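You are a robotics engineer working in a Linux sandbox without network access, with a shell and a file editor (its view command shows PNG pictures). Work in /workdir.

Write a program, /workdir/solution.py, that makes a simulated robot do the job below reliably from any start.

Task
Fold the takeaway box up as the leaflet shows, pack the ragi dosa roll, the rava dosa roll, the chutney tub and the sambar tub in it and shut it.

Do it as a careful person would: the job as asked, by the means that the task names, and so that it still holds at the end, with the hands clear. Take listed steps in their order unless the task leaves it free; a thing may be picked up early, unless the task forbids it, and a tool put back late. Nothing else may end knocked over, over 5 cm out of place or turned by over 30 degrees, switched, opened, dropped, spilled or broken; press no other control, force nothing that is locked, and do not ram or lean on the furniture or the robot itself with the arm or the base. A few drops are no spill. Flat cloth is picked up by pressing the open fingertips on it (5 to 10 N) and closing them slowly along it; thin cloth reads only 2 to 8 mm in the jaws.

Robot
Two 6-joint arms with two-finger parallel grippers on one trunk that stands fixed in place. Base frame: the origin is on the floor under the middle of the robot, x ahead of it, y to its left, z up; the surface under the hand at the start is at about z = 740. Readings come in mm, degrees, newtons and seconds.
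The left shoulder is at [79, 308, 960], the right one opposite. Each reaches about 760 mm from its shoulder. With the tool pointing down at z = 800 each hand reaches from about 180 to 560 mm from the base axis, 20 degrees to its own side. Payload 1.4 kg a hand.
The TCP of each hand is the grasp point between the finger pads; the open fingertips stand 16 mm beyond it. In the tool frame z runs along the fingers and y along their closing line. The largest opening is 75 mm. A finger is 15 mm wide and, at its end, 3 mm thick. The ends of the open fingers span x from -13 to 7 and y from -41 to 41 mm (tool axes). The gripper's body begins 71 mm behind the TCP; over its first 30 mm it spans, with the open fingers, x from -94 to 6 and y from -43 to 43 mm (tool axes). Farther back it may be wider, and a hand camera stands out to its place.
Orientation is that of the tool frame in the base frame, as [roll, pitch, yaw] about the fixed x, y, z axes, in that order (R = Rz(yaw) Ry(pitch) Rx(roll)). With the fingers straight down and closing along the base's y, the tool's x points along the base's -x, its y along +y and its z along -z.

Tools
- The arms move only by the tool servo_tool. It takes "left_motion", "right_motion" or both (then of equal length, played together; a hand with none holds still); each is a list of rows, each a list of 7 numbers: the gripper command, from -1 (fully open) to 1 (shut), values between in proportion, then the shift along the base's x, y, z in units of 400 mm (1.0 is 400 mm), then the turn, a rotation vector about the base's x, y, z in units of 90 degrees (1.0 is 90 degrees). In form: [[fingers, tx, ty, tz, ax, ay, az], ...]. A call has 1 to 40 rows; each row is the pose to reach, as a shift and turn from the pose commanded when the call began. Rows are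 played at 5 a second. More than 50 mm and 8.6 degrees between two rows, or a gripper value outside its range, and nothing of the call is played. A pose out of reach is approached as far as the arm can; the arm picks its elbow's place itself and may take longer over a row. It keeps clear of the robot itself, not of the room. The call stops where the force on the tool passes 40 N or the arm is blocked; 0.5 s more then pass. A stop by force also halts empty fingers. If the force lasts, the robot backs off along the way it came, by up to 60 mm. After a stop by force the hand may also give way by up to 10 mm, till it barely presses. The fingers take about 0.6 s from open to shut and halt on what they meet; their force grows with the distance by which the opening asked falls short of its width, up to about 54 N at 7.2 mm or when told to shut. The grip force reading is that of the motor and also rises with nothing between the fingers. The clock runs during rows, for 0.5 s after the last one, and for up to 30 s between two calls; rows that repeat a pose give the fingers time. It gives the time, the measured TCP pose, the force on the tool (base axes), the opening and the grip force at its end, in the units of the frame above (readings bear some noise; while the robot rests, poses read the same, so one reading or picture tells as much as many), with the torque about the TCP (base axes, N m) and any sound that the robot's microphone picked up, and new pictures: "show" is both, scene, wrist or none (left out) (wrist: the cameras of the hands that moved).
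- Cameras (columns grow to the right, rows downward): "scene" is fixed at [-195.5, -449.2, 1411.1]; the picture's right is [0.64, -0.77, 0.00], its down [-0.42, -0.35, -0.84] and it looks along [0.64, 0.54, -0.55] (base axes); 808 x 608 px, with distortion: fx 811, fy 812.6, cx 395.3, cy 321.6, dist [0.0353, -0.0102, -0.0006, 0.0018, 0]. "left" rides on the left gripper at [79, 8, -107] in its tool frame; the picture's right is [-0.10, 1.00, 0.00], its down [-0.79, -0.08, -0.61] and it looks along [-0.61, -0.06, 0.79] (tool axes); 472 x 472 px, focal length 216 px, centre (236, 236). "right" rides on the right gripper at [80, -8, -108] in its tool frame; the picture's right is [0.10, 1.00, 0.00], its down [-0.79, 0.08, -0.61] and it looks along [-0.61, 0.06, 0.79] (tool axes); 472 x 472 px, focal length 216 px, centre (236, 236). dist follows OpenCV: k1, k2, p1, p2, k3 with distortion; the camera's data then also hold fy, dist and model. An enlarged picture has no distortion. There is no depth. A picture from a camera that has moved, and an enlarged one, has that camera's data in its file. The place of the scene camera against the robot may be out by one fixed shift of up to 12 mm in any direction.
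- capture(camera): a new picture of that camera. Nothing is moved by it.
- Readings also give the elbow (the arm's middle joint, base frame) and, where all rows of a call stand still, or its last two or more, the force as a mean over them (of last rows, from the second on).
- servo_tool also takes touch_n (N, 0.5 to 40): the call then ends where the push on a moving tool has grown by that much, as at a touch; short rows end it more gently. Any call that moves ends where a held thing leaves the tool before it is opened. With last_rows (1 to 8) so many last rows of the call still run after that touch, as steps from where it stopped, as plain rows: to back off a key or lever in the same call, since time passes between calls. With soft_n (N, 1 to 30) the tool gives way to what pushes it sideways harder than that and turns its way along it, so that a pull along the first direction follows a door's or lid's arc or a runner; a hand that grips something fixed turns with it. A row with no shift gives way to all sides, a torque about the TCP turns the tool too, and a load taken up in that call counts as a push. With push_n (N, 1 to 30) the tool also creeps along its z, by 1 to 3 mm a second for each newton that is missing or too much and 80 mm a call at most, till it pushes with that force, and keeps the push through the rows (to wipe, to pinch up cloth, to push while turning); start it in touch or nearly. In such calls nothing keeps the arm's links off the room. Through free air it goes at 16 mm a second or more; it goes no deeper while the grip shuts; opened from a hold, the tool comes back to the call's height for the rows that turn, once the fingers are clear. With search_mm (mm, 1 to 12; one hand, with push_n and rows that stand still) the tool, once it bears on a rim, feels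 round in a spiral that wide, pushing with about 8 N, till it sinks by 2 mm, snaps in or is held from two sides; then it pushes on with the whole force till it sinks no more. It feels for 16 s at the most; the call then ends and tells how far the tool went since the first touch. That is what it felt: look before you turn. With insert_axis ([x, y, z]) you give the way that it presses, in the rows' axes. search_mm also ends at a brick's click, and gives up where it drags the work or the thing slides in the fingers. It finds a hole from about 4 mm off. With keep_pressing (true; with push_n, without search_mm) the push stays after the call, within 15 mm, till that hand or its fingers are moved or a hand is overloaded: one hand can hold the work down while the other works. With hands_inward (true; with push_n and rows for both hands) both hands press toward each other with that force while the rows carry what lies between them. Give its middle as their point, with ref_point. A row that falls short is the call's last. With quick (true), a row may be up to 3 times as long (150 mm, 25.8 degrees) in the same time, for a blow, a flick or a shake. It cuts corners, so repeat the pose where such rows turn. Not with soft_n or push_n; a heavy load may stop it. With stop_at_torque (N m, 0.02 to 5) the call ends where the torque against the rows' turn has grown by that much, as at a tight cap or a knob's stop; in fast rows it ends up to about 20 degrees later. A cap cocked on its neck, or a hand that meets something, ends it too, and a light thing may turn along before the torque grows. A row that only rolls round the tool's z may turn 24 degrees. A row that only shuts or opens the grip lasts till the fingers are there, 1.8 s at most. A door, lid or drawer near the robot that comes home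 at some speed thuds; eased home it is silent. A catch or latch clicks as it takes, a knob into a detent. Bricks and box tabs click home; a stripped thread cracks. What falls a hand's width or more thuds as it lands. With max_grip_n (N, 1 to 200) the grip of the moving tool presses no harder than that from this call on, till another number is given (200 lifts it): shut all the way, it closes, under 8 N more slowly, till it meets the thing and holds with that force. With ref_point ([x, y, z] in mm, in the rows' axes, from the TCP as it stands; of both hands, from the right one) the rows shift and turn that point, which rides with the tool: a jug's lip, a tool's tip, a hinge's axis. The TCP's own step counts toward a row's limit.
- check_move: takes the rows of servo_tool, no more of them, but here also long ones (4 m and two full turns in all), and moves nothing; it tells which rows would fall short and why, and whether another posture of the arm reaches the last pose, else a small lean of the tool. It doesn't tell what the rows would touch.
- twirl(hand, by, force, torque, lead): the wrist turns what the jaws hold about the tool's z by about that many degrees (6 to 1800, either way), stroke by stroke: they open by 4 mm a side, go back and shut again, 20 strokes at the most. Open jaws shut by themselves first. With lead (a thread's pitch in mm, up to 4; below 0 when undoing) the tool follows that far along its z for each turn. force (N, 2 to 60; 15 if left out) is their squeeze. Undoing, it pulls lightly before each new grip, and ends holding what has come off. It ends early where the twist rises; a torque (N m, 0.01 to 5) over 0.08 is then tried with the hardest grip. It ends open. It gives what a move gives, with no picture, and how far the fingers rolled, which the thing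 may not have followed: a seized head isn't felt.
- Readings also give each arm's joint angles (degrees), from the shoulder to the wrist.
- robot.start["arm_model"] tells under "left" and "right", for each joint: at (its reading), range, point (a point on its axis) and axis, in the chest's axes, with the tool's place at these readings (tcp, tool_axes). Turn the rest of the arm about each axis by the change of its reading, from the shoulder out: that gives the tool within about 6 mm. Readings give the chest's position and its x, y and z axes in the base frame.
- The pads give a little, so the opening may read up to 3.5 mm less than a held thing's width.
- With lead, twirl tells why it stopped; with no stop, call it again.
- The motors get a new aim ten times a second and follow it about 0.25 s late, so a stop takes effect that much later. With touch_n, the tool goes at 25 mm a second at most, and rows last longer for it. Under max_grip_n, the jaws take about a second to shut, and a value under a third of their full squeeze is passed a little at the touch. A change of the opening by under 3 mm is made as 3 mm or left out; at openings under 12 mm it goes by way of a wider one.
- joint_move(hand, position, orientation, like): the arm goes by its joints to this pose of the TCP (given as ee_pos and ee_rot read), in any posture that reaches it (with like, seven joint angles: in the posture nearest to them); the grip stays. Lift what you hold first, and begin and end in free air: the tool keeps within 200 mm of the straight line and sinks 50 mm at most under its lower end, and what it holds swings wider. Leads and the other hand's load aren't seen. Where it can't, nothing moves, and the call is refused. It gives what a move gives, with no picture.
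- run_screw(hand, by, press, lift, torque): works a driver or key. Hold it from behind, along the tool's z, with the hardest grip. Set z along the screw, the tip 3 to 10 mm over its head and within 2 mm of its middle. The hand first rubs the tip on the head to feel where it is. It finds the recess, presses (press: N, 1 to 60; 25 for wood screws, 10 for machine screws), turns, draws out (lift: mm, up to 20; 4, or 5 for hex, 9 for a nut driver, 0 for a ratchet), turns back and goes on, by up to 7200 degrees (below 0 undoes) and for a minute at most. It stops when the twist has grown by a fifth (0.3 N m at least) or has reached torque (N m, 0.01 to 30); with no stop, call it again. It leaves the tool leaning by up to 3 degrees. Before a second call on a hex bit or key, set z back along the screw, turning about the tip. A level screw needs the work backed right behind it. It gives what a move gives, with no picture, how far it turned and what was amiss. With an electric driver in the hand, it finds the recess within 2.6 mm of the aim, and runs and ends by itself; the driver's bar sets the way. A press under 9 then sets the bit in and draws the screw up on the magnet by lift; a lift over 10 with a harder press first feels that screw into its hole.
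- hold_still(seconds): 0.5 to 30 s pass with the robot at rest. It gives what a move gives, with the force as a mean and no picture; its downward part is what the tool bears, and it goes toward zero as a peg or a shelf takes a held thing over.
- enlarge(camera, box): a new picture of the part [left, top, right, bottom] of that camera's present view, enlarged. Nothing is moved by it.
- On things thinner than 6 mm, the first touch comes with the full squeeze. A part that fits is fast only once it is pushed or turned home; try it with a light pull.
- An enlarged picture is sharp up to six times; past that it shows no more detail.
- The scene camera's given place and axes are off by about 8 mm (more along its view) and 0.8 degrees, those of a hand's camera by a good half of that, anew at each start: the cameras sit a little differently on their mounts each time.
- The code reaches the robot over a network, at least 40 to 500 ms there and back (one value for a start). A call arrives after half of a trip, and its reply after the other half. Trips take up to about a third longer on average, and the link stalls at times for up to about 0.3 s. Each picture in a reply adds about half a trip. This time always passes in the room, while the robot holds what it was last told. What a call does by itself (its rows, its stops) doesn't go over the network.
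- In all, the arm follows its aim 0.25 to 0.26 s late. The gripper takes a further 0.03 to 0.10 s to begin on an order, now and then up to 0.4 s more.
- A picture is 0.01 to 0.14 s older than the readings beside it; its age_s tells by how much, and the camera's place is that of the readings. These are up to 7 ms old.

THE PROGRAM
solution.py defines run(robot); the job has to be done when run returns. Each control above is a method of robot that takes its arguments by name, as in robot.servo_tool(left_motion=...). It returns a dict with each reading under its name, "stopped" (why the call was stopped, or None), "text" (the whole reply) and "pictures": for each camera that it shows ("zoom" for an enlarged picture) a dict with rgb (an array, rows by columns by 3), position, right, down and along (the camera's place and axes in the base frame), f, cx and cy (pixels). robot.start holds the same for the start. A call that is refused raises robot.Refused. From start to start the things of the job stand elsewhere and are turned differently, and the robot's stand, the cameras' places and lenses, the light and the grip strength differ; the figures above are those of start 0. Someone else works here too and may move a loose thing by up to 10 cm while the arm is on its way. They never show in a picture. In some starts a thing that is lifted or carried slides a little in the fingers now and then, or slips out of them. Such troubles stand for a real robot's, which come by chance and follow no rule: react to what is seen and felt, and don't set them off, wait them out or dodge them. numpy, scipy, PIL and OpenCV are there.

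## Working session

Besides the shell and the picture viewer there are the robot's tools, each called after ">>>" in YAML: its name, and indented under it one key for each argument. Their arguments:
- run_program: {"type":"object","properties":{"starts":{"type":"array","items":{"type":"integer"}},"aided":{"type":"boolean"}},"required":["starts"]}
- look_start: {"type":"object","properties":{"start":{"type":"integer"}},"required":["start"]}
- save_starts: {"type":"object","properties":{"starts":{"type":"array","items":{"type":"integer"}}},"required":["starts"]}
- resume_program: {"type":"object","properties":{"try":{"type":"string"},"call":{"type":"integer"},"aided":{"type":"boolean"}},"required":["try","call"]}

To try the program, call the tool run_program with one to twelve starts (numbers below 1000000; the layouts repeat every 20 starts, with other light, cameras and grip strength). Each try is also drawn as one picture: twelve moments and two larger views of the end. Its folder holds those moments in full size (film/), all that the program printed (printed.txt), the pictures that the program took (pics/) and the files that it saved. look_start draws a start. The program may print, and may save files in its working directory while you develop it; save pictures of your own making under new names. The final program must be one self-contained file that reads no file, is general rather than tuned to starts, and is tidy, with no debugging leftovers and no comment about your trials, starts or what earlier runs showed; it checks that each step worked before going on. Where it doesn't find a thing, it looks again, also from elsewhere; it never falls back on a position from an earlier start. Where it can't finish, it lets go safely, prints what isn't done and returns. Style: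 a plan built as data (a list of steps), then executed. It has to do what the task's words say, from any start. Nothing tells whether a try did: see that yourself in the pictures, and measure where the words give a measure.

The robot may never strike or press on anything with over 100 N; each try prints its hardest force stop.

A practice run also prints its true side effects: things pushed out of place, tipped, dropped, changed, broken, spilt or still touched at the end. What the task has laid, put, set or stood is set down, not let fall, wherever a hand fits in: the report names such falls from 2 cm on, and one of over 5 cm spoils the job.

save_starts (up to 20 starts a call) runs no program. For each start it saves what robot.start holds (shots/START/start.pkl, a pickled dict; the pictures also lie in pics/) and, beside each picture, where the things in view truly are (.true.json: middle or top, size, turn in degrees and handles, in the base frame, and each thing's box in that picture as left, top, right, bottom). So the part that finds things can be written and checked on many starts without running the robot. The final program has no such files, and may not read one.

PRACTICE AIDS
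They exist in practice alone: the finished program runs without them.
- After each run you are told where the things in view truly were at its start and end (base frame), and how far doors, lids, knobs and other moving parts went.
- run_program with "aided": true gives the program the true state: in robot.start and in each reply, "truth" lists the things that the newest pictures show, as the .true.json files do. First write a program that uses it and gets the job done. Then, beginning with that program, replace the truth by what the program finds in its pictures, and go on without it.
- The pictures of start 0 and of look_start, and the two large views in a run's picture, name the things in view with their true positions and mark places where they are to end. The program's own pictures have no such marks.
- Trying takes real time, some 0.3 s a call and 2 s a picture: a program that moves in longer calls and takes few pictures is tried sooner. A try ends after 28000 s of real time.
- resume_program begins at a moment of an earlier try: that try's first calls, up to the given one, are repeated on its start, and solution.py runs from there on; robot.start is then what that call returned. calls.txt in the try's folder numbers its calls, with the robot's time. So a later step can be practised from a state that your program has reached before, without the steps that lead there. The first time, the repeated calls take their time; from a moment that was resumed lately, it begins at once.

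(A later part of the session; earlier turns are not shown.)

```bash
cd /workdir && cat s/e_cell.py
```

```text
# ------------------------------------------------------------ the workplace

GOOD = 14.0  # margin with which a planned move counts as safe
STAND = 165.0  # the robot's stand reaches out this far over the table
UNSEEN = 530.0  # the hands go no farther out before the table has been seen
SURE = 0.6  # how well a picture has to bear the box out


def fan(leans, azimuths=range(0, 360, 30), cameras=range(0, 360, 30)):
    """Tool axes that point down, or lean from that, in every direction."""
    ways = [(0, 0)] * (0 in leans) + [(lean, a) for lean in leans if lean for a in azimuths]
    lean, azimuth, camera = np.array([(*way, c) for way in ways for c in cameras], float).T
    return aim(mix(-UP, heading(azimuth), lean), heading(camera)), lean


class Cell:
    """The robot, and what it knows of the table before it."""

    def __init__(self, robot):
        self.robot, self.arms = robot, Arms(robot)
        self.box, self.level, self.table_edge = None, TABLE, 0.0
        self.things, self.packed = {}, {}  # those on the table, and the (u, v, turn) of those in the box
        self.fixtures = np.array(list(itertools.product([UNSEEN], range(-700, 701, 20), TABLE + np.arange(0, 360, 20))))
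        self.mirrored = False  # whether the blank lay with its front wall to the right
        self.cameras = {}  # each hand's tint and mount
        self.lost = None  # where a thing was last had, if it is neither on the table nor in the box now

    def contents(self, box=None):
        box = box or self.box
        return {name: Thing(name, *box.at(u, v)[:2], box.yaw + yaw, TABLE + CARD) for name, (u, v, yaw) in self.packed.items()}

    def clutter(self, *without):
        """Points on all that is neither the box nor in it."""
        return np.vstack([self.fixtures] + [thing.points for name, thing in self.things.items() if name not in without])

    def tree(self, box=None, without=()):
        box_points = [] if box is None else [box.points(without)]
        return cKDTree(np.vstack([self.clutter()] + box_points))

    def travel(self, hand, tip, R, width):
        self.arms.travel(hand, tip, R, width, self.tree(self.box), self.level)

    def park(self, *hands):
        for hand in hands or HANDS:
            if norm(self.arms.sent(hand)[0] - PARKED[hand][0]) > 5:
                self.travel(hand, *PARKED[hand], self.arms.jaws[hand])

    def vantage(self, hand, points, wanted, distances=(300, 360, 420), camera=180):
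        """Bring a hand's camera to where it sees these points along a wanted direction; False if it can't."""
        R = np.tile(fan((0, 10, 20, 30, 40, 50), range(0, 360, 20))[0], (len(distances), 1, 1))
        distance = np.repeat(distances, len(R) // len(distances))
        sight = mix(R[..., 2], -R[..., 0], 11)
        eyes = (points.min(axis=0) + points.max(axis=0)) / 2 - times(distance, sight)
        tips = eyes - R @ CAMERA
        balls, margin = body(hand, tips, R, OPEN)
        tree = cKDTree(np.vstack([self.tree(self.box).data, points]))
        room = np.minimum(arm_gap(balls, self.arms.balls(OTHER[hand])), clearance(balls, tree) - 15)
        margin = np.minimum(np.minimum(margin, room), tips[:, 2] - self.level - 60)
        x, y, z = np.moveaxis((points[::len(points) // 80 + 1] - eyes[:, None]) @ R, -1, 0)
        shown = ((x < 0.14 * z) & (x > -0.55 * z) & (np.abs(y) < 0.8 * z - 0.6 * x)).mean(axis=1)
        score = 80 * shown - 40 * norm(sight - wanted) + 4 * R[..., 0] @ heading(camera) - 0.08 * distance
        best = np.argmax(score + 10 * np.minimum(margin, 15))
        if margin[best] > 5:
            self.arms.travel(hand, tips[best], R[best], OPEN, tree, self.level)
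        return margin[best] > 5

    def picture(self, hand):
        picture = self.robot.capture(camera=hand)["pictures"][hand]
        return picture, hand, self.arms.joints(hand), self.arms.balls(OTHER[hand])

    def look(self, hand):
        return View(*self.picture(hand), *self.cameras[hand])

    def sweep(self, offset=0):
        """Pictures of the whole table."""
        pictures = []
        for hand, s in zip(HANDS, (1, -1)):
            self.park(OTHER[hand])
            for x, y in ((560, 430 + offset), (290, 430 + offset), (290, 110 + offset), (560, 110 + offset)):
                row = np.linspace([x, s * y - 300, TABLE], [x, s * y + 300, TABLE], 21)
                if self.vantage(hand, row, unit(row[10] - [230, s * (0.8 * y + 30), 1120]), (340 + 0.2 * x,)):
                    pictures.append(self.picture(hand))
        self.park()
        return pictures

    def explore(self, offset):
        """Find the blank, the things and the leaflet, and learn from the blank how cameras and joints are off."""
        self.box, pictures, views = None, self.sweep(offset), []
        for hand in HANDS:
            tint = tint_of([picture for picture, by, _, _ in pictures if by == hand])
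            own = [picture for picture in pictures if picture[1] == hand]
            mounts = np.array([View(*picture, tint, np.zeros(3)).mount_error() for picture in own])
            self.cameras[hand] = tint, np.ma.median(np.ma.masked_invalid(mounts), axis=0).filled(0)
            views += [View(*picture, *self.cameras[hand]) for picture in own]
        card = [(from_above(views, lambda view: view.card - 0.5, TABLE), stencil(420, blank_shape))]
        guess, found = match(card, range(0, 360, 5))[0], []
        for place in (guess, match(card, guess[2] + np.arange(150, 211, 5))[0]):
            box = calibrate(Box(*place, TABLE), views)
            found.append((likeness(box, views), box))
        self.box = calibrate(max(found, key=lambda pair: pair[0])[1], views)
        self.take_stock(views)
        for hand, s in zip(HANDS, (1, -1)):
            for azimuth, camera in ((-90, 90), (-20, 270)):
                if self.vantage(hand, self.box.points(), mix(-UP, heading(s * azimuth), 35), (280, 320), s * camera):
                    views.append(self.look(hand))
            self.park(hand)
        self.box = calibrate(self.box, views)
        if min(fits(self.box, view) for view in views) < SURE:
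            raise Trouble("the pictures do not agree on where the blank lies")
        self.take_stock(views)

    def take_stock(self, views):
        missing = [name for name in LOOKS if not self.spot(name, views)]
        known = np.vstack([self.box.points()] + [thing.points for thing in self.things.values()])
        self.table_edge, self.fixtures = read_table(views, known)
        if missing:
            raise Trouble(f"the {missing[0]} is not to be seen")

    def spot(self, name, views, least=0.35):
        """Note where the pictures show a thing, on the table or in the box; False if they don't."""
        place, score = spot(name, views)
        note("spot", name[:4], place, round(float(score), 2), quiet=True)
        others = [thing for other, thing in {**self.things, **self.contents()}.items() if other not in (name, "platter")]
        if score < least or name != "platter" and any(norm(place[:2] - thing.foot[:2]) < 27 for thing in others):
            return False
        box, platter = self.box, self.things.get("platter")
        u, v, _ = (np.r_[place[:2], TABLE] - box.origin) @ np.column_stack([box.U, box.V, UP])
        self.things.pop(name, None), self.packed.pop(name, None)
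        if abs(u) < SIDE_U and abs(v) < END_V and box.angles["inner wall"] > 60:
            self.packed[name] = u, v, place[2] - box.yaw
        else:
            on_platter = name != "platter" and platter and norm(place[:2] - platter.foot[:2]) < 70
            self.things[name] = Thing(name, *place, TABLE + (4 if on_platter else 0))
        return True

    def seek(self, name, near):
        """Look for a thing from above: near these points first, then all over the table."""
        for point in near:
            points = point + 110 * heading(np.arange(0, 360, 30))
            for hand in sorted(HANDS, key=lambda hand: norm(point - SHOULDER[hand])):
                found = self.vantage(hand, points, -UP, (290, 340)) and self.spot(name, [self.look(hand)])
                self.park(hand)
                if found:
                    return
        if not self.spot(name, [View(*picture, *self.cameras[picture[1]]) for picture in self.sweep()]):
            raise Trouble(f"the {name} is not to be seen")

    def survey(self, loose=(), former=None):
        """Look the box over from both sides, and from farther off if it is not as expected.

        former: the box before the last piece of work, which may have come to nothing.
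        """
        guesses, views = [self.box] + ([former.moved(*self.box.place)] if former else []), []
        for distances, lean in (((300, 360, 420), 30), ((440,), 12), ((400,), 45)):
            for hand in HANDS:
                toward = unit((self.box.origin - SHOULDER[hand]) * [0.4, 1, 0])
                if self.vantage(hand, np.vstack([box.points() for box in guesses]), mix(-UP, toward, lean), distances):
                    views.append(self.look(hand))
                self.park(hand)
            self.box = find_again(guesses, views, loose)
            note_box("survey", self, views)
            support = [fits(self.box, view) for view in views] or [0]
            if min(support) > 0.75:
                break
            locked = min(guesses[0].angles[name] for name in FRONT_CREASES) > 75
            guesses, loose = guesses + [self.box], [*loose, *(LID_CREASES if locked else ALL_CREASES)]
        if np.mean(support) < SURE + 0.05:
            self.box = guesses[0]
            raise Trouble("the box cannot be made out")
        for name in PLACES:
            if self.box.angles["back wall"] > 25 and self.box.angles["lid"] < 50:
                self.spot(name, views, 0.52)

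    def confirm(self, hand, *loose, held=None):
        """See from where a hand stands now just how the box lies to it."""
        view = self.look(hand)
        others = [thing.points for thing in self.contents().values() if self.box.angles["lid"] < 50]
        view.hide(np.vstack(others + [view.eye if held is None else held]), 10)
        box = refine(self.box, [view], (12, 9, 7, 5, 4, 3), dict.fromkeys(loose, 4.0), drift=10)
        note_box("confirm", self, [view], box)
        if fits(box, view) < SURE or norm(box.origin - self.box.origin) > 30:
            raise Trouble("the box is not where it was")
        self.box, self.arms.bias[hand] = box, view.error[3:]

    def retreat(self):
        """Let go, take both hands away from whatever they are at, and park them."""
        arms, tree = self.arms, self.tree(self.box)
        for hand in sorted(HANDS, key=lambda hand: -arms.pose(hand)[0][2]):
            tip, R = arms.pose(hand)
            width = min(arms.width(hand) + 26 * (arms.width(hand) > arms.jaws[hand] + 0.8), OPEN)
            ways = unit([-R[:, 2], UP - R[:, 2], UP, *(UP + heading(a) for a in range(0, 360, 45))])
            balls, margin = body(hand, tip + times([[25], [50], [75]], ways), R * np.ones((3, len(ways), 1, 1)), width)
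            room = np.minimum(clearance(balls, tree), arm_gap(balls, arms.balls(OTHER[hand]))).clip(max=25).mean(axis=0)
            if clearance(body(hand, tip, R, width)[0], tree) > 40 and tip[2] > self.level + 60:
                continue
            for way in ways[np.argsort(-room - 3 * np.minimum(margin.min(axis=0), 0) + np.arange(len(ways)).clip(max=3) * 2)][:4]:
                with contextlib.suppress(Trouble):
                    arms.go(hand, (arms.pose(hand)[0], R, width), step=15, rest=3, max_grip_n=200)
                    arms.go(hand, (tip + 75 * way,), step=15)
                    break
        for hand in HANDS * 2:
            with contextlib.suppress(Trouble):
                self.park(hand)

    def free(self, box, poses):
        """Room round the box at each of these (x, y, yaw), and whether the table bears it there."""
        local = (box.points()[::5] - box.origin) @ np.column_stack([box.U, box.V, UP])
        x, y, yaw = np.asarray(poses, float).T
        tree, room = self.tree(), np.full(len(x), 30.0)
        for u, v, z in local:
            points = np.c_[x + u * cos(yaw) - v * sin(yaw), y + u * sin(yaw) + v * cos(yaw), np.full(len(x), self.level + z)]
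            room = np.minimum.reduce([room, tree.query(points, distance_upper_bound=30)[0], points[:, 0] - STAND + 60 * (z < 15)])
        borne = x - SIDE_U * np.abs(cos(yaw)) - END_V * np.abs(sin(yaw)) - self.table_edge + 30
        return np.minimum(room, borne)


def judge(hand, tips, R, widths, forces, tree):
    """Balls that a hand sweeps in a piece of work, as it is and as it is commanded, and its least margin."""
    balls, margin = body(hand, tips, R, widths)
    aimed, aimed_margin = body(hand, *pushing(hand, tips, R, forces), widths)
    least = min(margin.min(), aimed_margin.min() + 8, clearance(balls, tree).min() * 2)
    return np.concatenate([balls, aimed]), least


class Hold:
    """One hand's shut fingers pressing the box to the table while the other works."""
    AXES, LEANS = fan((0, 15, 28, 40))

    def __init__(self, cell, box, hand, spots, work, weight, later=(), push=0 * UP):
        self.cell, self.hand, self.weight = cell, hand, weight
        tips = np.repeat(box.at(*np.transpose(spots), CARD), len(self.AXES), axis=0)
        R = np.tile(self.AXES, (len(spots), 1, 1))
        tips[:, 2] += overhang(R)
        cost = np.tile(self.LEANS, len(spots)) * 0.3 + np.repeat(np.arange(len(spots)), len(self.AXES))
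        balls, margin = body(hand, tips, R, 0)
        self.margin = -100.0
        keep = margin > 0
        if not keep.any():
            return
        tips, R, cost, balls, margin = tips[keep], R[keep], cost[keep], balls[keep], margin[keep]
        aimed_tips, aimed_R = pushing(hand, tips, R, -weight * UP - push)
        aimed, aimed_margin = body(hand, aimed_tips, aimed_R, 0)
        tree = cKDTree(np.vstack([cell.clutter()] + [state.points(without=("base",)) for state in (box, *later)]))
        for lift in (45, 90):
            margin = np.minimum(margin, body(hand, tips + UP * lift, R, 0)[1] + 10)
        margin = np.minimum(margin + 10, aimed_margin + 15)
        for sweep in (balls, aimed):
            margin[margin > 0] = np.minimum(margin[margin > 0], arm_gap(sweep[margin > 0], work) + 10)
        for lift in (0, 30, 60, 90):
            margin[margin > 0] = np.minimum(margin[margin > 0], 2 * clearance(balls[margin > 0] + UP * lift, tree, True))
        best = np.argmax(np.minimum(margin, 26) - cost - 0.12 * norm(aimed_tips - tips) - 100 * (margin <= 0))
        self.margin, self.tip, self.R = margin[best], tips[best], R[best]

    def against(self, push):
        """The row that holds the box against the other hand's push."""
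        return pushing(self.hand, self.tip, self.R, -self.weight * UP - 0.6 * push * [1, 1, 0])

    def down(self):
        cell, hand = self.cell, self.hand
        cell.travel(hand, self.tip + UP * 90, self.R, 0)
        cell.confirm(hand)
        cell.arms.go(hand, (self.tip + UP * 40,), (self.tip + UP * 8,), step=20)
        cell.arms.go(hand, pushing(hand, self.tip - UP * 2, self.R, -7 * UP), step=5, rest=1)
        self.tip = cell.arms.pose(hand)[0]
        cell.arms.go(hand, self.against(0 * UP), step=8)

    def off(self):
        self.cell.park(OTHER[self.hand])
        tip = self.cell.arms.pose(self.hand)[0]
        self.cell.arms.go(self.hand, (tip, self.R), (tip + UP * 10,), (tip + UP * 90,), step=16)


class Lane:
    """The upright plane across a crease, in which a hand pushes a panel over: x runs inward, z up."""

    def __init__(self, cell, hand, crease, inward, camera):
        self.cell, self.hand, self.crease, self.inward = cell, hand, crease, inward
        self.camera, self.hold = camera, None

    def point(self, x, z):
        return self.crease + times(x, self.inward) + times(z, UP)

    def pose(self, x, z, lean, width, finger=-1):
        """The hand's pose with its outer (-1) or inner (1) finger at a point."""
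        R = aim(mix(-UP, self.inward, lean), self.camera * np.cross(self.inward, UP))
        return self.point(x, z) - times(finger * width / 2, mix(self.inward, UP, lean)), R

    def judge(self, rows, tree):
        """Rate rows of (x, z, lean, opening, push inward, push up)."""
        x, z, lean, width, push, lift = np.array(rows, float).T
        return judge(self.hand, *self.pose(x, z, lean, width), width, times(push, self.inward) + times(lift, UP), tree)

    def finger(self, finger=-1):
        tip, R = self.cell.arms.pose(self.hand)
        return tip + finger * R[:, 1] * np.sign(R[:, 1] @ self.inward) * self.cell.arms.width(self.hand) / 2

    def where(self, finger=-1):
        offset = self.finger(finger) - self.crease
        return np.array([offset @ self.inward, offset[2]])

    def felt(self, finger=-1):
        force = self.cell.arms.force(self.hand, self.finger(finger))
        return np.array([force @ self.inward, force[2]])

    def stroke(self, rows, finger=-1, step=9, rest=0, **options):
        """Go through rows of (x, z, lean, opening, push inward, push up) in one go."""
        forces = [self.inward * row[4] + UP * row[5] for row in rows]
        paths = {self.hand: [(*pushing(self.hand, *self.pose(*row[:4], finger), force, self.point(*row[:2])), row[3])
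                             for row, force in zip(rows, forces)]}
        if self.hold:
            paths[self.hold.hand] = [self.hold.against(force) for force in forces]
        self.cell.arms.move(paths, step, rest, **options)
        trace(self, finger)

    def put(self, x, z, lean, width, force=(0, 0), **options):
        self.stroke([(x, z, lean, width, *force)], **options)

    def track(self, x, z, lean, width, least, most, finger=-1, rest=0):
        """Go to a point, making up for the force met so far, within bounds."""
        self.put(x, z, lean, width, np.clip(self.felt(finger), least, most), finger=finger, rest=rest)

    def feel_table(self, x, lean, width):
        """Lower the outer finger to the table, and count heights from there."""
        below = overhang(self.pose(x, 0, lean, width)[1]) * (width == 0)
        self.put(x, below + 18, lean, width, step=20)
        for z in below + np.array([4, 0, -4, -8, -12]):
            self.put(x, z, lean, width, rest=1)
            if self.where()[1] > z + 2.5:
                break
        self.crease = self.crease + UP * (self.where()[1] - below)


class WallGrip:
    """A hand gripping a standing wall, to shift or tilt the box by it."""

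    def __init__(self, cell, box, hands, walls, motion, work=None):
        """motion: the turns and shifts, as (R, t), that the box is to go through."""
        self.cell, self.margin, best = cell, -100.0, -1e9
        turns, shifts = map(np.array, zip(*motion))
        for wall, along in walls:
            _, crease, away, _ = PANELS[wall]
            flat = np.add(crease, np.multiply(away, 28)) + along * np.abs(away[::-1])
            tip = box.on(wall, flat) if wall != "front wall" else box.at(along, -EAR_V, 27)
            line = box.U * away[1] - box.V * away[0]
            tree = cell.tree(box, without=(wall, "wall top", "inner wall") if wall == "front wall" else (wall,))
            for hand, camera, lean in itertools.product(hands, (1, -1), (0, 15, -15, 30, -30)):
                R = aim(mix(-UP, line, lean), camera * line)
                before, margin = body(hand, tip - np.outer((0, 30, 65), R[:, 2]), R * np.ones((3, 1, 1)), 44)
                balls, on_way = body(hand, turns @ tip + shifts, turns @ R, 10)
                after = body(hand, turns[-1] @ (tip - 60 * R[:, 2]) + shifts[-1], turns[-1] @ R, 30)[1]
                margin = min(margin.min(), on_way.min(), after)
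                if margin < 0:
                    continue
                others = body(OTHER[hand], *PARKED[OTHER[hand]], OPEN)[0] if work is None else work
                margin = min(margin + 5, arm_gap(balls, others).min() + 10, 2 * clearance(before, tree).min() + 10)
                score = min(margin, 30) - 0.25 * abs(lean) - 0.02 * abs(along)
                if score > best:
                    best, self.margin, self.hand, self.tip, self.R, self.box = score, margin, hand, tip, R, box
                    self.thickness = 9 if wall == "front wall" else CARD

    def take(self):
        cell, hand = self.cell, self.hand
        cell.travel(hand, self.tip - 65 * self.R[:, 2], self.R, 44)
        cell.confirm(hand)
        shift, spin = self.box.change_to(cell.box)
        self.tip, self.R = spin @ self.tip + shift, spin @ self.R
        cell.arms.go(hand, (self.tip - 50 * self.R[:, 2], self.R), (self.tip,), step=25)
        cell.arms.go(hand, (None, None, 0), rest=3)
        if not 0.8 < cell.arms.width(hand) < self.thickness + 4:
            raise Trouble("the wall is not in the jaws")

    def let_go(self):
        tip, R = self.cell.arms.sent(self.hand)
        self.cell.arms.go(self.hand, (tip, R, 32), rest=2)
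        self.cell.arms.go(self.hand, (tip - 65 * R[:, 2],), step=25)
```

```bash
cd /workdir && sed -n 1,400p s/f_ops.py
```

```text
# ----------------------------------------------------------- moving the box

def glide(box, goal, lags=(1, 1, 1)):
    """Poses (x, y, yaw) from where the box stands to a goal; what has a greater lag changes later on the way."""
    change = np.array([*(goal[:2] - box.origin[:2]), wrap(goal[2] - box.yaw)])
    count = int(max(norm(change[:2]) / 18, abs(change[2]) / 5) * max(lags) ** 0.5) + 2
    return box.place + np.linspace(0, 1, count)[:, None] ** lags * change


def way_round(cell, box, goal, least, straight):
    """The lags of a glide that leaves the box so much room, or None."""
    for lags in [(1, 1, 1)] + [(4, 1, 4), (1, 1, 4), (4, 1, 1), (4, 4, 1), (1, 4, 1), (1, 4, 4)] * (not straight):
        if cell.free(box, glide(box, goal, lags)).min() >= least:
            return lags
    return None


class Carry:
    """Slide the box over the table by one of its standing walls."""

    def __init__(self, cell, box, goal, lags):
        self.cell, self.goal, self.lags = cell, goal, lags
        walls = [(f"{side} side", v) for side in SIDES.values() for v in (0, -35, 35) if box.angles[f"{side} side"] > 65]
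        if box.angles["inner wall"] > 80:
            walls += [("front wall", u) for u in (0, -35, 35)]
        motion = [box.change_to(box.moved(*pose))[::-1] for pose in glide(box, goal, lags)]
        self.grip = WallGrip(cell, box, HANDS, walls, motion)
        self.margin = self.grip.margin

    def run(self):
        cell, grip = self.cell, self.grip
        grip.take()
        changes = [cell.box.change_to(cell.box.moved(*pose)) for pose in glide(cell.box, self.goal, self.lags)]
        cell.arms.go(grip.hand, *((spin @ grip.tip + shift + UP, spin @ grip.R) for shift, spin in changes), rest=1)
        cell.box = cell.box.moved(*self.goal)
        grip.let_go()


class Drag:
    """Slide the flat blank over the table under the fingertips; it cannot be turned this way."""
    WEIGHT = 12.0

    def __init__(self, cell, box, goal):
        self.cell, self.goal, self.shift = cell, goal, np.array([*(goal[:2] - box.origin[:2]), 0])
        self.tip = box.at(0, 60, CARD)
        R, lean = fan((0, 15, 28))
        options = []
        for hand in HANDS:
            margin = np.minimum.reduce([body(hand, self.tip + offset + UP * z, R, 0)[1]
                                        for offset in (0, self.shift) for z in (-10, 90)])
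            score = np.minimum(margin, 40) - 0.5 * lean
            options.append((score.max(), margin[np.argmax(score)], hand, R[np.argmax(score)]))
        _, self.margin, self.hand, self.R = max(options, key=lambda option: option[0])

    def run(self):
        cell, arms, hand = self.cell, self.cell.arms, self.hand
        cell.travel(hand, self.tip + UP * 90, self.R, 0)
        cell.confirm(hand)
        arms.go(hand, (self.tip + UP * 8,), step=20)
        arms.go(hand, pushing(hand, self.tip - UP * 2, self.R, -5 * UP), step=5, rest=1)
        start = arms.pose(hand)[0]
        force = self.WEIGHT * (0.45 * unit(self.shift) - UP)
        shares = np.linspace(0, 1, int(norm(self.shift) / 14) + 2)
        arms.go(hand, pushing(hand, start, self.R, -self.WEIGHT * UP),
                *(pushing(hand, start + self.shift * k, self.R, force) for k in shares), step=15, rest=1)
        end = arms.pose(hand)[0]
        cell.box = cell.box.moved(*(cell.box.origin + end - start)[:2], cell.box.yaw)
        arms.go(hand, (end, self.R), (end + UP * 10,), (end + UP * 90,), step=16)


def arrange(cell, plan, wanted):
    """Plan a piece of work, after bringing the box as near to a wanted (x, y, yaw) as suits it."""
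    for attempt in range(4):
        box, poses, cost = cell.box, cell.box.place[None], [0]
        flat = max(box.angles["left side"], box.angles["right side"]) < 65
        least = min(15, cell.free(box, poses)[0] - 2)
        if wanted is not None:
            x, y, yaw = (wanted[0], -wanted[1], 180 - wanted[2]) if cell.mirrored else wanted
            yaws = [box.yaw] if flat else yaw + np.arange(-50, 51, 10)
            others = np.array(list(itertools.product(x + np.arange(-80, 121, 20), y + np.arange(-240, 241, 20), yaws)))
            poses = np.vstack([poses, others[cell.free(box, others) > max(least, 8)]])
            cost = np.hypot(norm((poses[:, :2] - [x, y]) * [1.5, 1]), 3 * wrap(poses[:, 2] - yaw))
            cost[0] -= 60 + 100 * attempt
        best = (0, None, None, None)
        for rank, index in enumerate(np.argsort(cost)[:500]):
            if rank > 160 and best[0] > 5:
                break
            work, part = plan(box.moved(*poses[index]))
            margin, shift = work.margin + (4 if index == 0 else 0), None
            if index and margin > best[0]:
                lags = way_round(cell, box, poses[index], min(least, 6), flat)
                if lags is None:
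                    continue
                shift = Drag(cell, box, poses[index]) if flat else Carry(cell, box, poses[index], lags)
                margin = min(margin, shift.margin + 6)
            if margin > best[0]:
                best = (margin, work, part, shift)
            if margin >= GOOD:
                break
        margin, work, part, shift = best
        note("arrange", part, box.place, float(margin), shift and shift.goal, quiet=True)
        if work is None:
            break
        if shift:
            shift.run()
            cell.park()
        if not (shift and flat):
            return work, part
        cell.survey()
    raise Trouble("there is no place for the box where the hands can do this")


# ----------------------------------------------------------------- folding

class SideFold:
    """Pry a side wall off the table by its edge and press it right over, so that it springs back upright."""
    KEY_ROWS = [(-62, 90, 8, OPEN, 0, 0), (-62, 0, 8, OPEN, 0, 0), (-52, 0, 8, OPEN, 13, 0), (-30, 35, 8, OPEN, 9, 0),
                (0, 45, 8, 40, 6, 0), (46, 15, 8, 25, 4, -20)]

    def __init__(self, cell, box, name):
        self.cell, self.name, self.margin = cell, name, -100.0
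        s = self.s = signs(name)[0]
        self.ears = [f"{SIDES[s]} {end} ear" for end in ENDS.values()]
        self.loose = [{name: range(0, 111, 4)}] + [{ear: range(-80, 31, 5)} for ear in self.ears]
        tree, options = cell.tree(), []
        for hand, v, camera in itertools.product(HANDS, (0, -25, 25, -50, 50), (1, -1)):
            lane = Lane(cell, hand, box.at(s * SIDE_U, v), -s * box.U, camera)
            work, margin = lane.judge(self.KEY_ROWS, tree)
            on_table = lane.point(-75, 0)[0] - cell.table_edge
            options.append((min(margin, on_table + 10), v, lane, work))
        for margin, v, lane, work in sorted(options, key=lambda option: -min(option[0], 40))[:6]:
            if margin <= max(self.margin, 0):
                continue
            holder = OTHER[lane.hand]
            toward = np.sign((SHOULDER[holder] - box.origin) @ box.V)
            spots = [(s * u, v + toward * dv) for u, dv in ((0, 30), (0, 42), (-12, 42), (0, 54)) if abs(v + toward * dv) < 85]
            hold = Hold(cell, box, holder, spots, work, 20, push=lane.inward * 8)
            if min(margin, hold.margin) > self.margin:
                self.margin, self.lane, self.hold, self.v = min(margin, hold.margin), lane, hold, v
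            if self.margin > 28:
                break

    def press_edge(self, angle, push):
        """Bring the pad against the wall's edge; tells where that edge is."""
        lane = self.lane
        height, down = max(WALL * sin(angle) - 9, 0), -3 * (angle < 10)
        lane.stroke([(-WALL * cos(angle) - 12, height + z, 8, OPEN, 0, down) for z in (3, 0)], step=14, rest=1)
        lane.put(-WALL * cos(angle), height, 8, OPEN, (3, down))
        for share in (0.55, 1):
            lane.put(lane.where()[0], height, 8, OPEN, (push * share, down), step=14)
            if lane.where()[0] > 16 - WALL * cos(angle):
                self.back_off()
                raise Trouble("the finger rode over the wall's edge")
        return lane.where()[0]

    def back_off(self):
        x, z = self.lane.where()
        self.lane.stroke([(x, z + 3, 8, OPEN, 0, 0), (-67, max(z + 3, 20), 8, OPEN, 0, 0)], step=20)

    def pry(self):
        """A brisk lift by friction, after which the edge stays clear of the table."""
        x = self.press_edge(0, 13)
        rows = [(x + WALL * (1 - cos(a)), WALL * sin(a), 8, OPEN, 13, lift) for a, lift in ((5, 3), (13, 3), (22, 2), (30, 1))]
        self.lane.stroke(rows + rows[-1:] + [(x, 27, 8, OPEN, 0, 0), (-66, 22, 8, OPEN, 0, 0)], step=22)

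    def lift(self, start):
        """Carry the edge up by friction till the wall is steep enough to be pushed."""
        lane = self.lane
        x = self.press_edge(start, 12)
        for before, angle in itertools.pairwise([start] + [a for a in (25, 42) if a > start]):
            lane.put(lane.where()[0] + WALL * (cos(before) - cos(angle)), WALL * sin(angle) - 8, 8, OPEN, (12, 0))
            if lane.where()[0] > x + WALL * (cos(start) - cos(angle)) + 28:
                self.back_off()
                raise Trouble("the finger slipped off the wall's edge")

    def run(self):
        cell, lane = self.cell, self.lane
        self.hold.down()
        cell.travel(lane.hand, *lane.pose(-62, 90, 8, OPEN), OPEN)
        cell.confirm(lane.hand)
        lane.crease, lane.inward, lane.hold = cell.box.at(self.s * SIDE_U, self.v), -self.s * cell.box.U, self.hold
        lane.feel_table(-64, 8, OPEN)
        angle = cell.box.angles[self.name]
        if angle < 7:
            self.pry()
            angle = 9
        if angle < 42:
            self.lift(angle)
        for a in (55, 75, 95, 112, 126):
            lane.track(-44 * cos(a) - 1.5, 44 * sin(a), 8, OPEN if a < 80 else 40, (0, -4), (9, 2))
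        for x, z in ((36, 33), (43, 26), (46, 19), (46, 14), (46, 14)):
            lane.track(x, z, 8, 25, (2, -20), (4, 0))
        for a in (150, 125, 105, 88):
            lane.put(-45 * cos(a) - 3, 45 * sin(a) + 2, 8, 25)
        lane.put(-12, 46, 8, 45)
        lane.put(-12, 90, 8, 45, step=25)
        cell.box = cell.box.folded({self.name: 90, **dict.fromkeys(self.ears, -40)})
        self.hold.off()


class GripFold:
    """Grip a panel, turn it far over its crease, bring it back to square and let go."""

    def __init__(self, cell, box, name, goal, grips, schedules, spots, weight):
        """grips: (point, tool axes) on the flat panel; schedules: first and last angles of the other creases."""
        self.cell, self.name, self.margin = cell, name, -100.0
        self.loose = [{other: box.angles[other] + np.arange(-24, 25, 4) for other in schedules[0]}, {name: range(-60, 121, 4)}]
        start, clutter, options = box.angles[name], cell.tree(), []
        for schedule, ahead in itertools.product(schedules, (0, 14)):
            angles = np.r_[np.arange(start + ahead, goal - 4, 8), goal]
            states = [{other: first + (last - first) * k for other, (first, last) in schedule.items()} | {name: angle}
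                      for angle, k in zip(angles, np.linspace(0, 1, len(angles)))]
            frames = self.frames(box, states)
            for hand, grip in itertools.product(HANDS, grips):
                tips, R = self.poses(frames, grip)
                balls, margin = body(hand, tips, R, CARD)
                before, ready = body(hand, tips[0] - np.outer((0, 50), R[0, :, 2]), R[[0, 0]], 48)
                margin = np.minimum.accumulate(np.minimum(margin + 8, 2 * clearance(balls, clutter)))
                count = np.sum(margin > GOOD) - 1
                if ready.min() > 4 and count > 2 and angles[count - 1] > min(start + 60, goal - 13):
                    least = min(margin[count], ready.min() + 10)
                    score = angles[count - 1] + min(least, 30) - 0.3 * ahead
                    options.append((score, least, hand, grip, states[:count], np.concatenate([balls[:count + 1:2], before])))
        for _, margin, hand, grip, states, work in sorted(options, key=lambda option: -option[0])[:5]:
            hold = Hold(cell, box, OTHER[hand], spots, work, weight, [box.folded(states[1]), box.folded(states[-1])])
            if min(margin, hold.margin) > self.margin:
                self.margin, self.hand, self.grip, self.states, self.hold = min(margin, hold.margin), hand, grip, states, hold
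            if self.margin >= GOOD:
                break

    def frames(self, box, states):
        """The panel as it stands now, turned as in the first state; then the panel in each state."""
        frames = [box.folded(state).frame(self.name) for state in states]
        return [(*box.frame(self.name), frames[0][1])] + [(shift, axes, axes) for shift, axes in frames]

    @staticmethod
    def poses(frames, grip):
        shifts, axes, facing = map(np.array, zip(*frames))
        return shifts + axes[..., :2] @ grip[0], facing @ grip[1]

    def way(self, states):
        return list(zip(*self.poses(self.frames(self.cell.box, states), self.grip)))

    def run(self):
        cell, arms, hand, name = self.cell, self.cell.arms, self.hand, self.name
        self.hold.down()
        tip, R = self.way(self.states)[0]
        cell.travel(hand, tip - 50 * R[:, 2], R, 48)
        cell.confirm(hand, *self.states[0])
        over, first, *way = self.way(self.states)
        arms.go(hand, over, (None, None, 16), first, step=18, rest=1)
        arms.go(hand, (None, None, 0), rest=3)
        if not 0.8 < arms.width(hand) < 7:
            raise Trouble(f"the {name} is not in the jaws")
        note(name, hand, self.states[0], self.states[-1], self.margin, true_angles(), quiet=True)
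        arms.go(hand, *way, step=15, rest=8)
        note("  top", arms.width(hand), true_angles(), quiet=True)
        settled = max(0.62 * (self.states[-1][name] - 12), self.states[0][name])
        back = [state for state in self.states[::-1] if state[name] > settled + 3]
        back.append({**(back or self.states)[-1], name: settled})
        way = self.way(back)[1:]
        arms.go(hand, *way, step=15)
        arms.go(hand, (None, None, 30), rest=3)
        tip, R = way[-1]
        arms.go(hand, (tip - 55 * R[:, 2],), step=20)
        cell.box = cell.box.folded({name: settled})
        self.hold.off()


def ear_fold(cell, box, name):
    s, t = signs(name)
    down = np.array([-s, 0.0, 0])
    grips = [(np.array([s * (SIDE_U + 32), t * (EAR_V + 40 + 4 * camera)]), aim(down, np.array([0, t * camera, 0.0])))
             for camera in (1, -1)]
    spots = [(s * u, t * v) for u, v in ((0, -20), (-25, -20), (0, -50), (-30, -50), (-40, 30))]
    return GripFold(cell, box, name, 163, grips, [{f"{SIDES[s]} side": (90, 90)}], spots, 12)


def wing_fold(cell, box, name):
    s = signs(name)[0]
    out, down = np.array([s, 0.0, 0]), np.array([0, -1.0, 0])
    grips = [(np.array([s * (WING_U + 33), 296.0]), aim(mix(down, -out, slant), camera * out))
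             for camera, slant in ((1, 20), (1, 30), (-1, 5))]
    a, b = box.angles["back wall"], box.angles["lid"]
    schedules = [{"back wall": (a + first, a + last), "lid": (b + first / 2, b + last / 2)}
                 for first, last in ((0, 0), (0, 20), (14, 20), (14, 36))]
    spots = [(-s * u, v) for u, v in ((40, -30), (55, -50), (20, -55), (55, 0))]
    return GripFold(cell, box, name, 150, grips, schedules, spots, 16)


def flap_fold(cell, box, name):
    down, across = np.array([0, -1.0, 0]), np.array([1.0, 0, 0])
    grips = [(np.array([u, FLAP_V + 22]), aim(mix(down, across, -0.6 * u), camera * across))
             for camera in (1, -1) for u in (0, 40, -40)]
    a, b = box.angles["back wall"], box.angles["lid"]
    schedules = [{"back wall": (a + first, a - last), "lid": (b + first / 2, b - last)}
                 for first in (0, 20) for last in (4, 10)]
    spots = [(u, v) for u in (-55, 55) for v in (-50, 0, 50)]
    return GripFold(cell, box, name, 124, grips, schedules, spots, 14)


class FrontFold:
    """Raise the front wall, roll the inner wall over the ears and press its tabs home."""
    KEY_ROWS = [(-135, 60, 50, 0, 0, 0), (-135, 8, 50, 0, 0, 0), (-60, 24, 50, 0, 6, 0), (-3, 48, 35, 0, 6, 0),
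                (-30, 45, 35, 52, 4, -6), (0, 22, 0, 30, 8, -8), (0, 11, 0, 30, 8, -15), (3, 54, 0, 0, 0, -22)]
    loose = [FRONT_CREASES]

    def __init__(self, cell, box, name):
        self.cell, self.margin = cell, -100.0
        tree = cell.tree()
        tipped = turn(box.U, -2.5)
        raised = [(np.eye(3), 0 * UP), (tipped, box.origin - tipped @ box.origin + UP * 38)]
        for hand, u, camera in itertools.product(HANDS, (0, -20, 20), (1, -1)):
            lane = Lane(cell, hand, box.at(u, -END_V), box.V, camera)
            work, margin = lane.judge(self.KEY_ROWS, tree)
            margin = min(margin, 30 - abs(u) / 4)
            if margin <= max(self.margin, 0):
                continue
            hold = Hold(cell, box, OTHER[hand], [(u, v) for v in (20, 35, 50, 65)], work, 18, push=box.V * 6)
            walls = [(f"{side} side", v) for side in SIDES.values() for v in (-30, 10)]
            grip = WallGrip(cell, box, [OTHER[hand]], walls, raised, work[:3])
            if min(margin, hold.margin, grip.margin) > self.margin:
                self.margin, self.lane, self.u = min(margin, hold.margin, grip.margin), lane, u
                self.hold, self.grip = hold, grip

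    def get_under(self):
        """The other hand lifts the box by a side, so that the finger can slip under the front."""
        cell, lane, grip = self.cell, self.lane, self.grip
        lane.feel_table(-135, 50, 0)
        lane.put(-135, 7, 50, 0)
        grip.take()
        lane.crease[:2], lane.inward = cell.box.at(self.u, -END_V)[:2], cell.box.V
        tipped = turn(cell.box.U, -2.5) @ grip.R
        cell.arms.go(grip.hand, (grip.tip + UP * 38, tipped), step=10, rest=1)
        lane.put(-97, 7, 50, 0, step=15)
        cell.arms.go(grip.hand, (grip.tip + UP * 9, tipped), step=8)
        grip.let_go()

    def run(self):
        cell, lane = self.cell, self.lane
        cell.travel(lane.hand, *lane.pose(-135, 60, 50, 0), 0)
        cell.confirm(lane.hand)
        lane.crease, lane.inward = cell.box.at(self.u, -END_V), cell.box.V
        self.get_under()
        self.hold.down()
        lane.crease[:2], lane.inward, lane.hold = cell.box.at(self.u, -END_V)[:2], cell.box.V, self.hold
        for x, z, lean in ((-92, 17, 50), (-84, 24, 50), (-72, 24, 50), (-60, 24, 50), (-48, 24, 50), (-39, 29, 47), (-29, 36, 43), (-19, 41, 38),
                           (-11, 45, 35), (-7, 48, 35)):
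            lane.track(x, z, lean, 0, (2, -2), (9, 6))
        lane.hold = None
        for x, z, lean, width in ((-8, 64, 35, 0), (0, 82, 35, 20), (10, 83, 35, 52), (20, 78, 35, 52), (28, 68, 33, 52),
                                  (32, 57, 30, 52), (32, 46, 26, 50), (28, 36, 21, 43)):
            lane.track(x, z, lean, width, (0, -9), (4, 1), finger=1)
        for z, lean, width in ((22, 14, 36), (22, 4, 31), (17, 0, 30), (13, 0, 30), (13, 0, 30)):
            lane.track(-3, z, lean, width, (5, -22), (7, -4), rest=1)
        for width in (22, 14, 0, 0):
            lane.put(-2, max(lane.where()[1], 13), 0, width, (4, -3), rest=2)
        if cell.arms.width(lane.hand) > 12:
            raise Trouble("the inner wall does not go down")
        x, z = lane.where() + [cell.arms.width(lane.hand) / 2, 0]
        for sunk, squeeze in enumerate((28, 20, 14, 10)):
            if cell.arms.clicks < 2:
                lane.put(x, z - sunk, 0, 0, (0, -19), rest=2, max_grip_n=squeeze)
        lane.put(x, z, 0, 0)
        lane.put(x - 11, 13, 0, 22, rest=2, max_grip_n=200)
        lane.put(x - 11, 75, 0, 22, step=20)
        lane.put(x, 75, 0, 0, rest=2)
        lane.put(x, 55, 0, 0)
        for push in (5, 12, 18):
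            lane.put(x, max(lane.where()[1], 48), 0, 0, (0, -push), rest=2)
        lane.put(x, 62, 0, 0)
        lane.put(x, 100, 0, 0, step=25)
        note("clicks", cell.arms.clicks, quiet=True)
        cell.box = cell.box.folded(dict.fromkeys([*FRONT_CREASES, "left front ear", "right front ear"], 90))
        self.hold.off()


class BackFold:
    """Tilt the tray, set a finger under the lid near its hinge and lower the tray; then push the lid on over."""
    TILT, REACH = 40, 112
    APPROACH = [(-335, 90, 50), (-265, 100, 60), (-190, 115, 68)]
    RAISING = [(40, 36, 72), (32, 42, 70), (22, 48, 68), (11, 54, 66), (0, 60, 62), (0, 72, 58), (0, 84, 55), (0, 95, 52)]
    CLOSING = [(25, 120, 50), (37, 120, 45), (48, 116, 40), (58, 110, 35), (68, 104, 30), (78, 98, 30)]
    loose = [BACK_CREASES]

    def __init__(self, cell, box, name):
        self.cell, self.margin = cell, -100.0
        tree = cell.tree()
        rows = [*self.APPROACH, *(self.raising(*state) for state in self.RAISING), *map(self.closing, self.CLOSING)]
        motion = [self.tilted(box, angle) for angle in (0, self.TILT / 2, self.TILT)]
        for hand, u, camera in itertools.product(HANDS, (0, -25, 25), (1, -1)):
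            lane = Lane(cell, hand, box.at(u, END_V), -box.V, camera)
            work, margin = lane.judge([(*row, 0, 3, 0) for row in rows], tree)
            margin = min(margin, 30 - abs(u) / 4)
            if margin <= max(self.margin, 0):
                continue
            grip = WallGrip(cell, box, [OTHER[hand]], [("front wall", u)], motion, work[:len(rows) - 3])
            if min(margin, grip.margin) > self.margin:
                self.margin, self.lane, self.grip, self.u = min(margin, grip.margin), lane, grip, u
```

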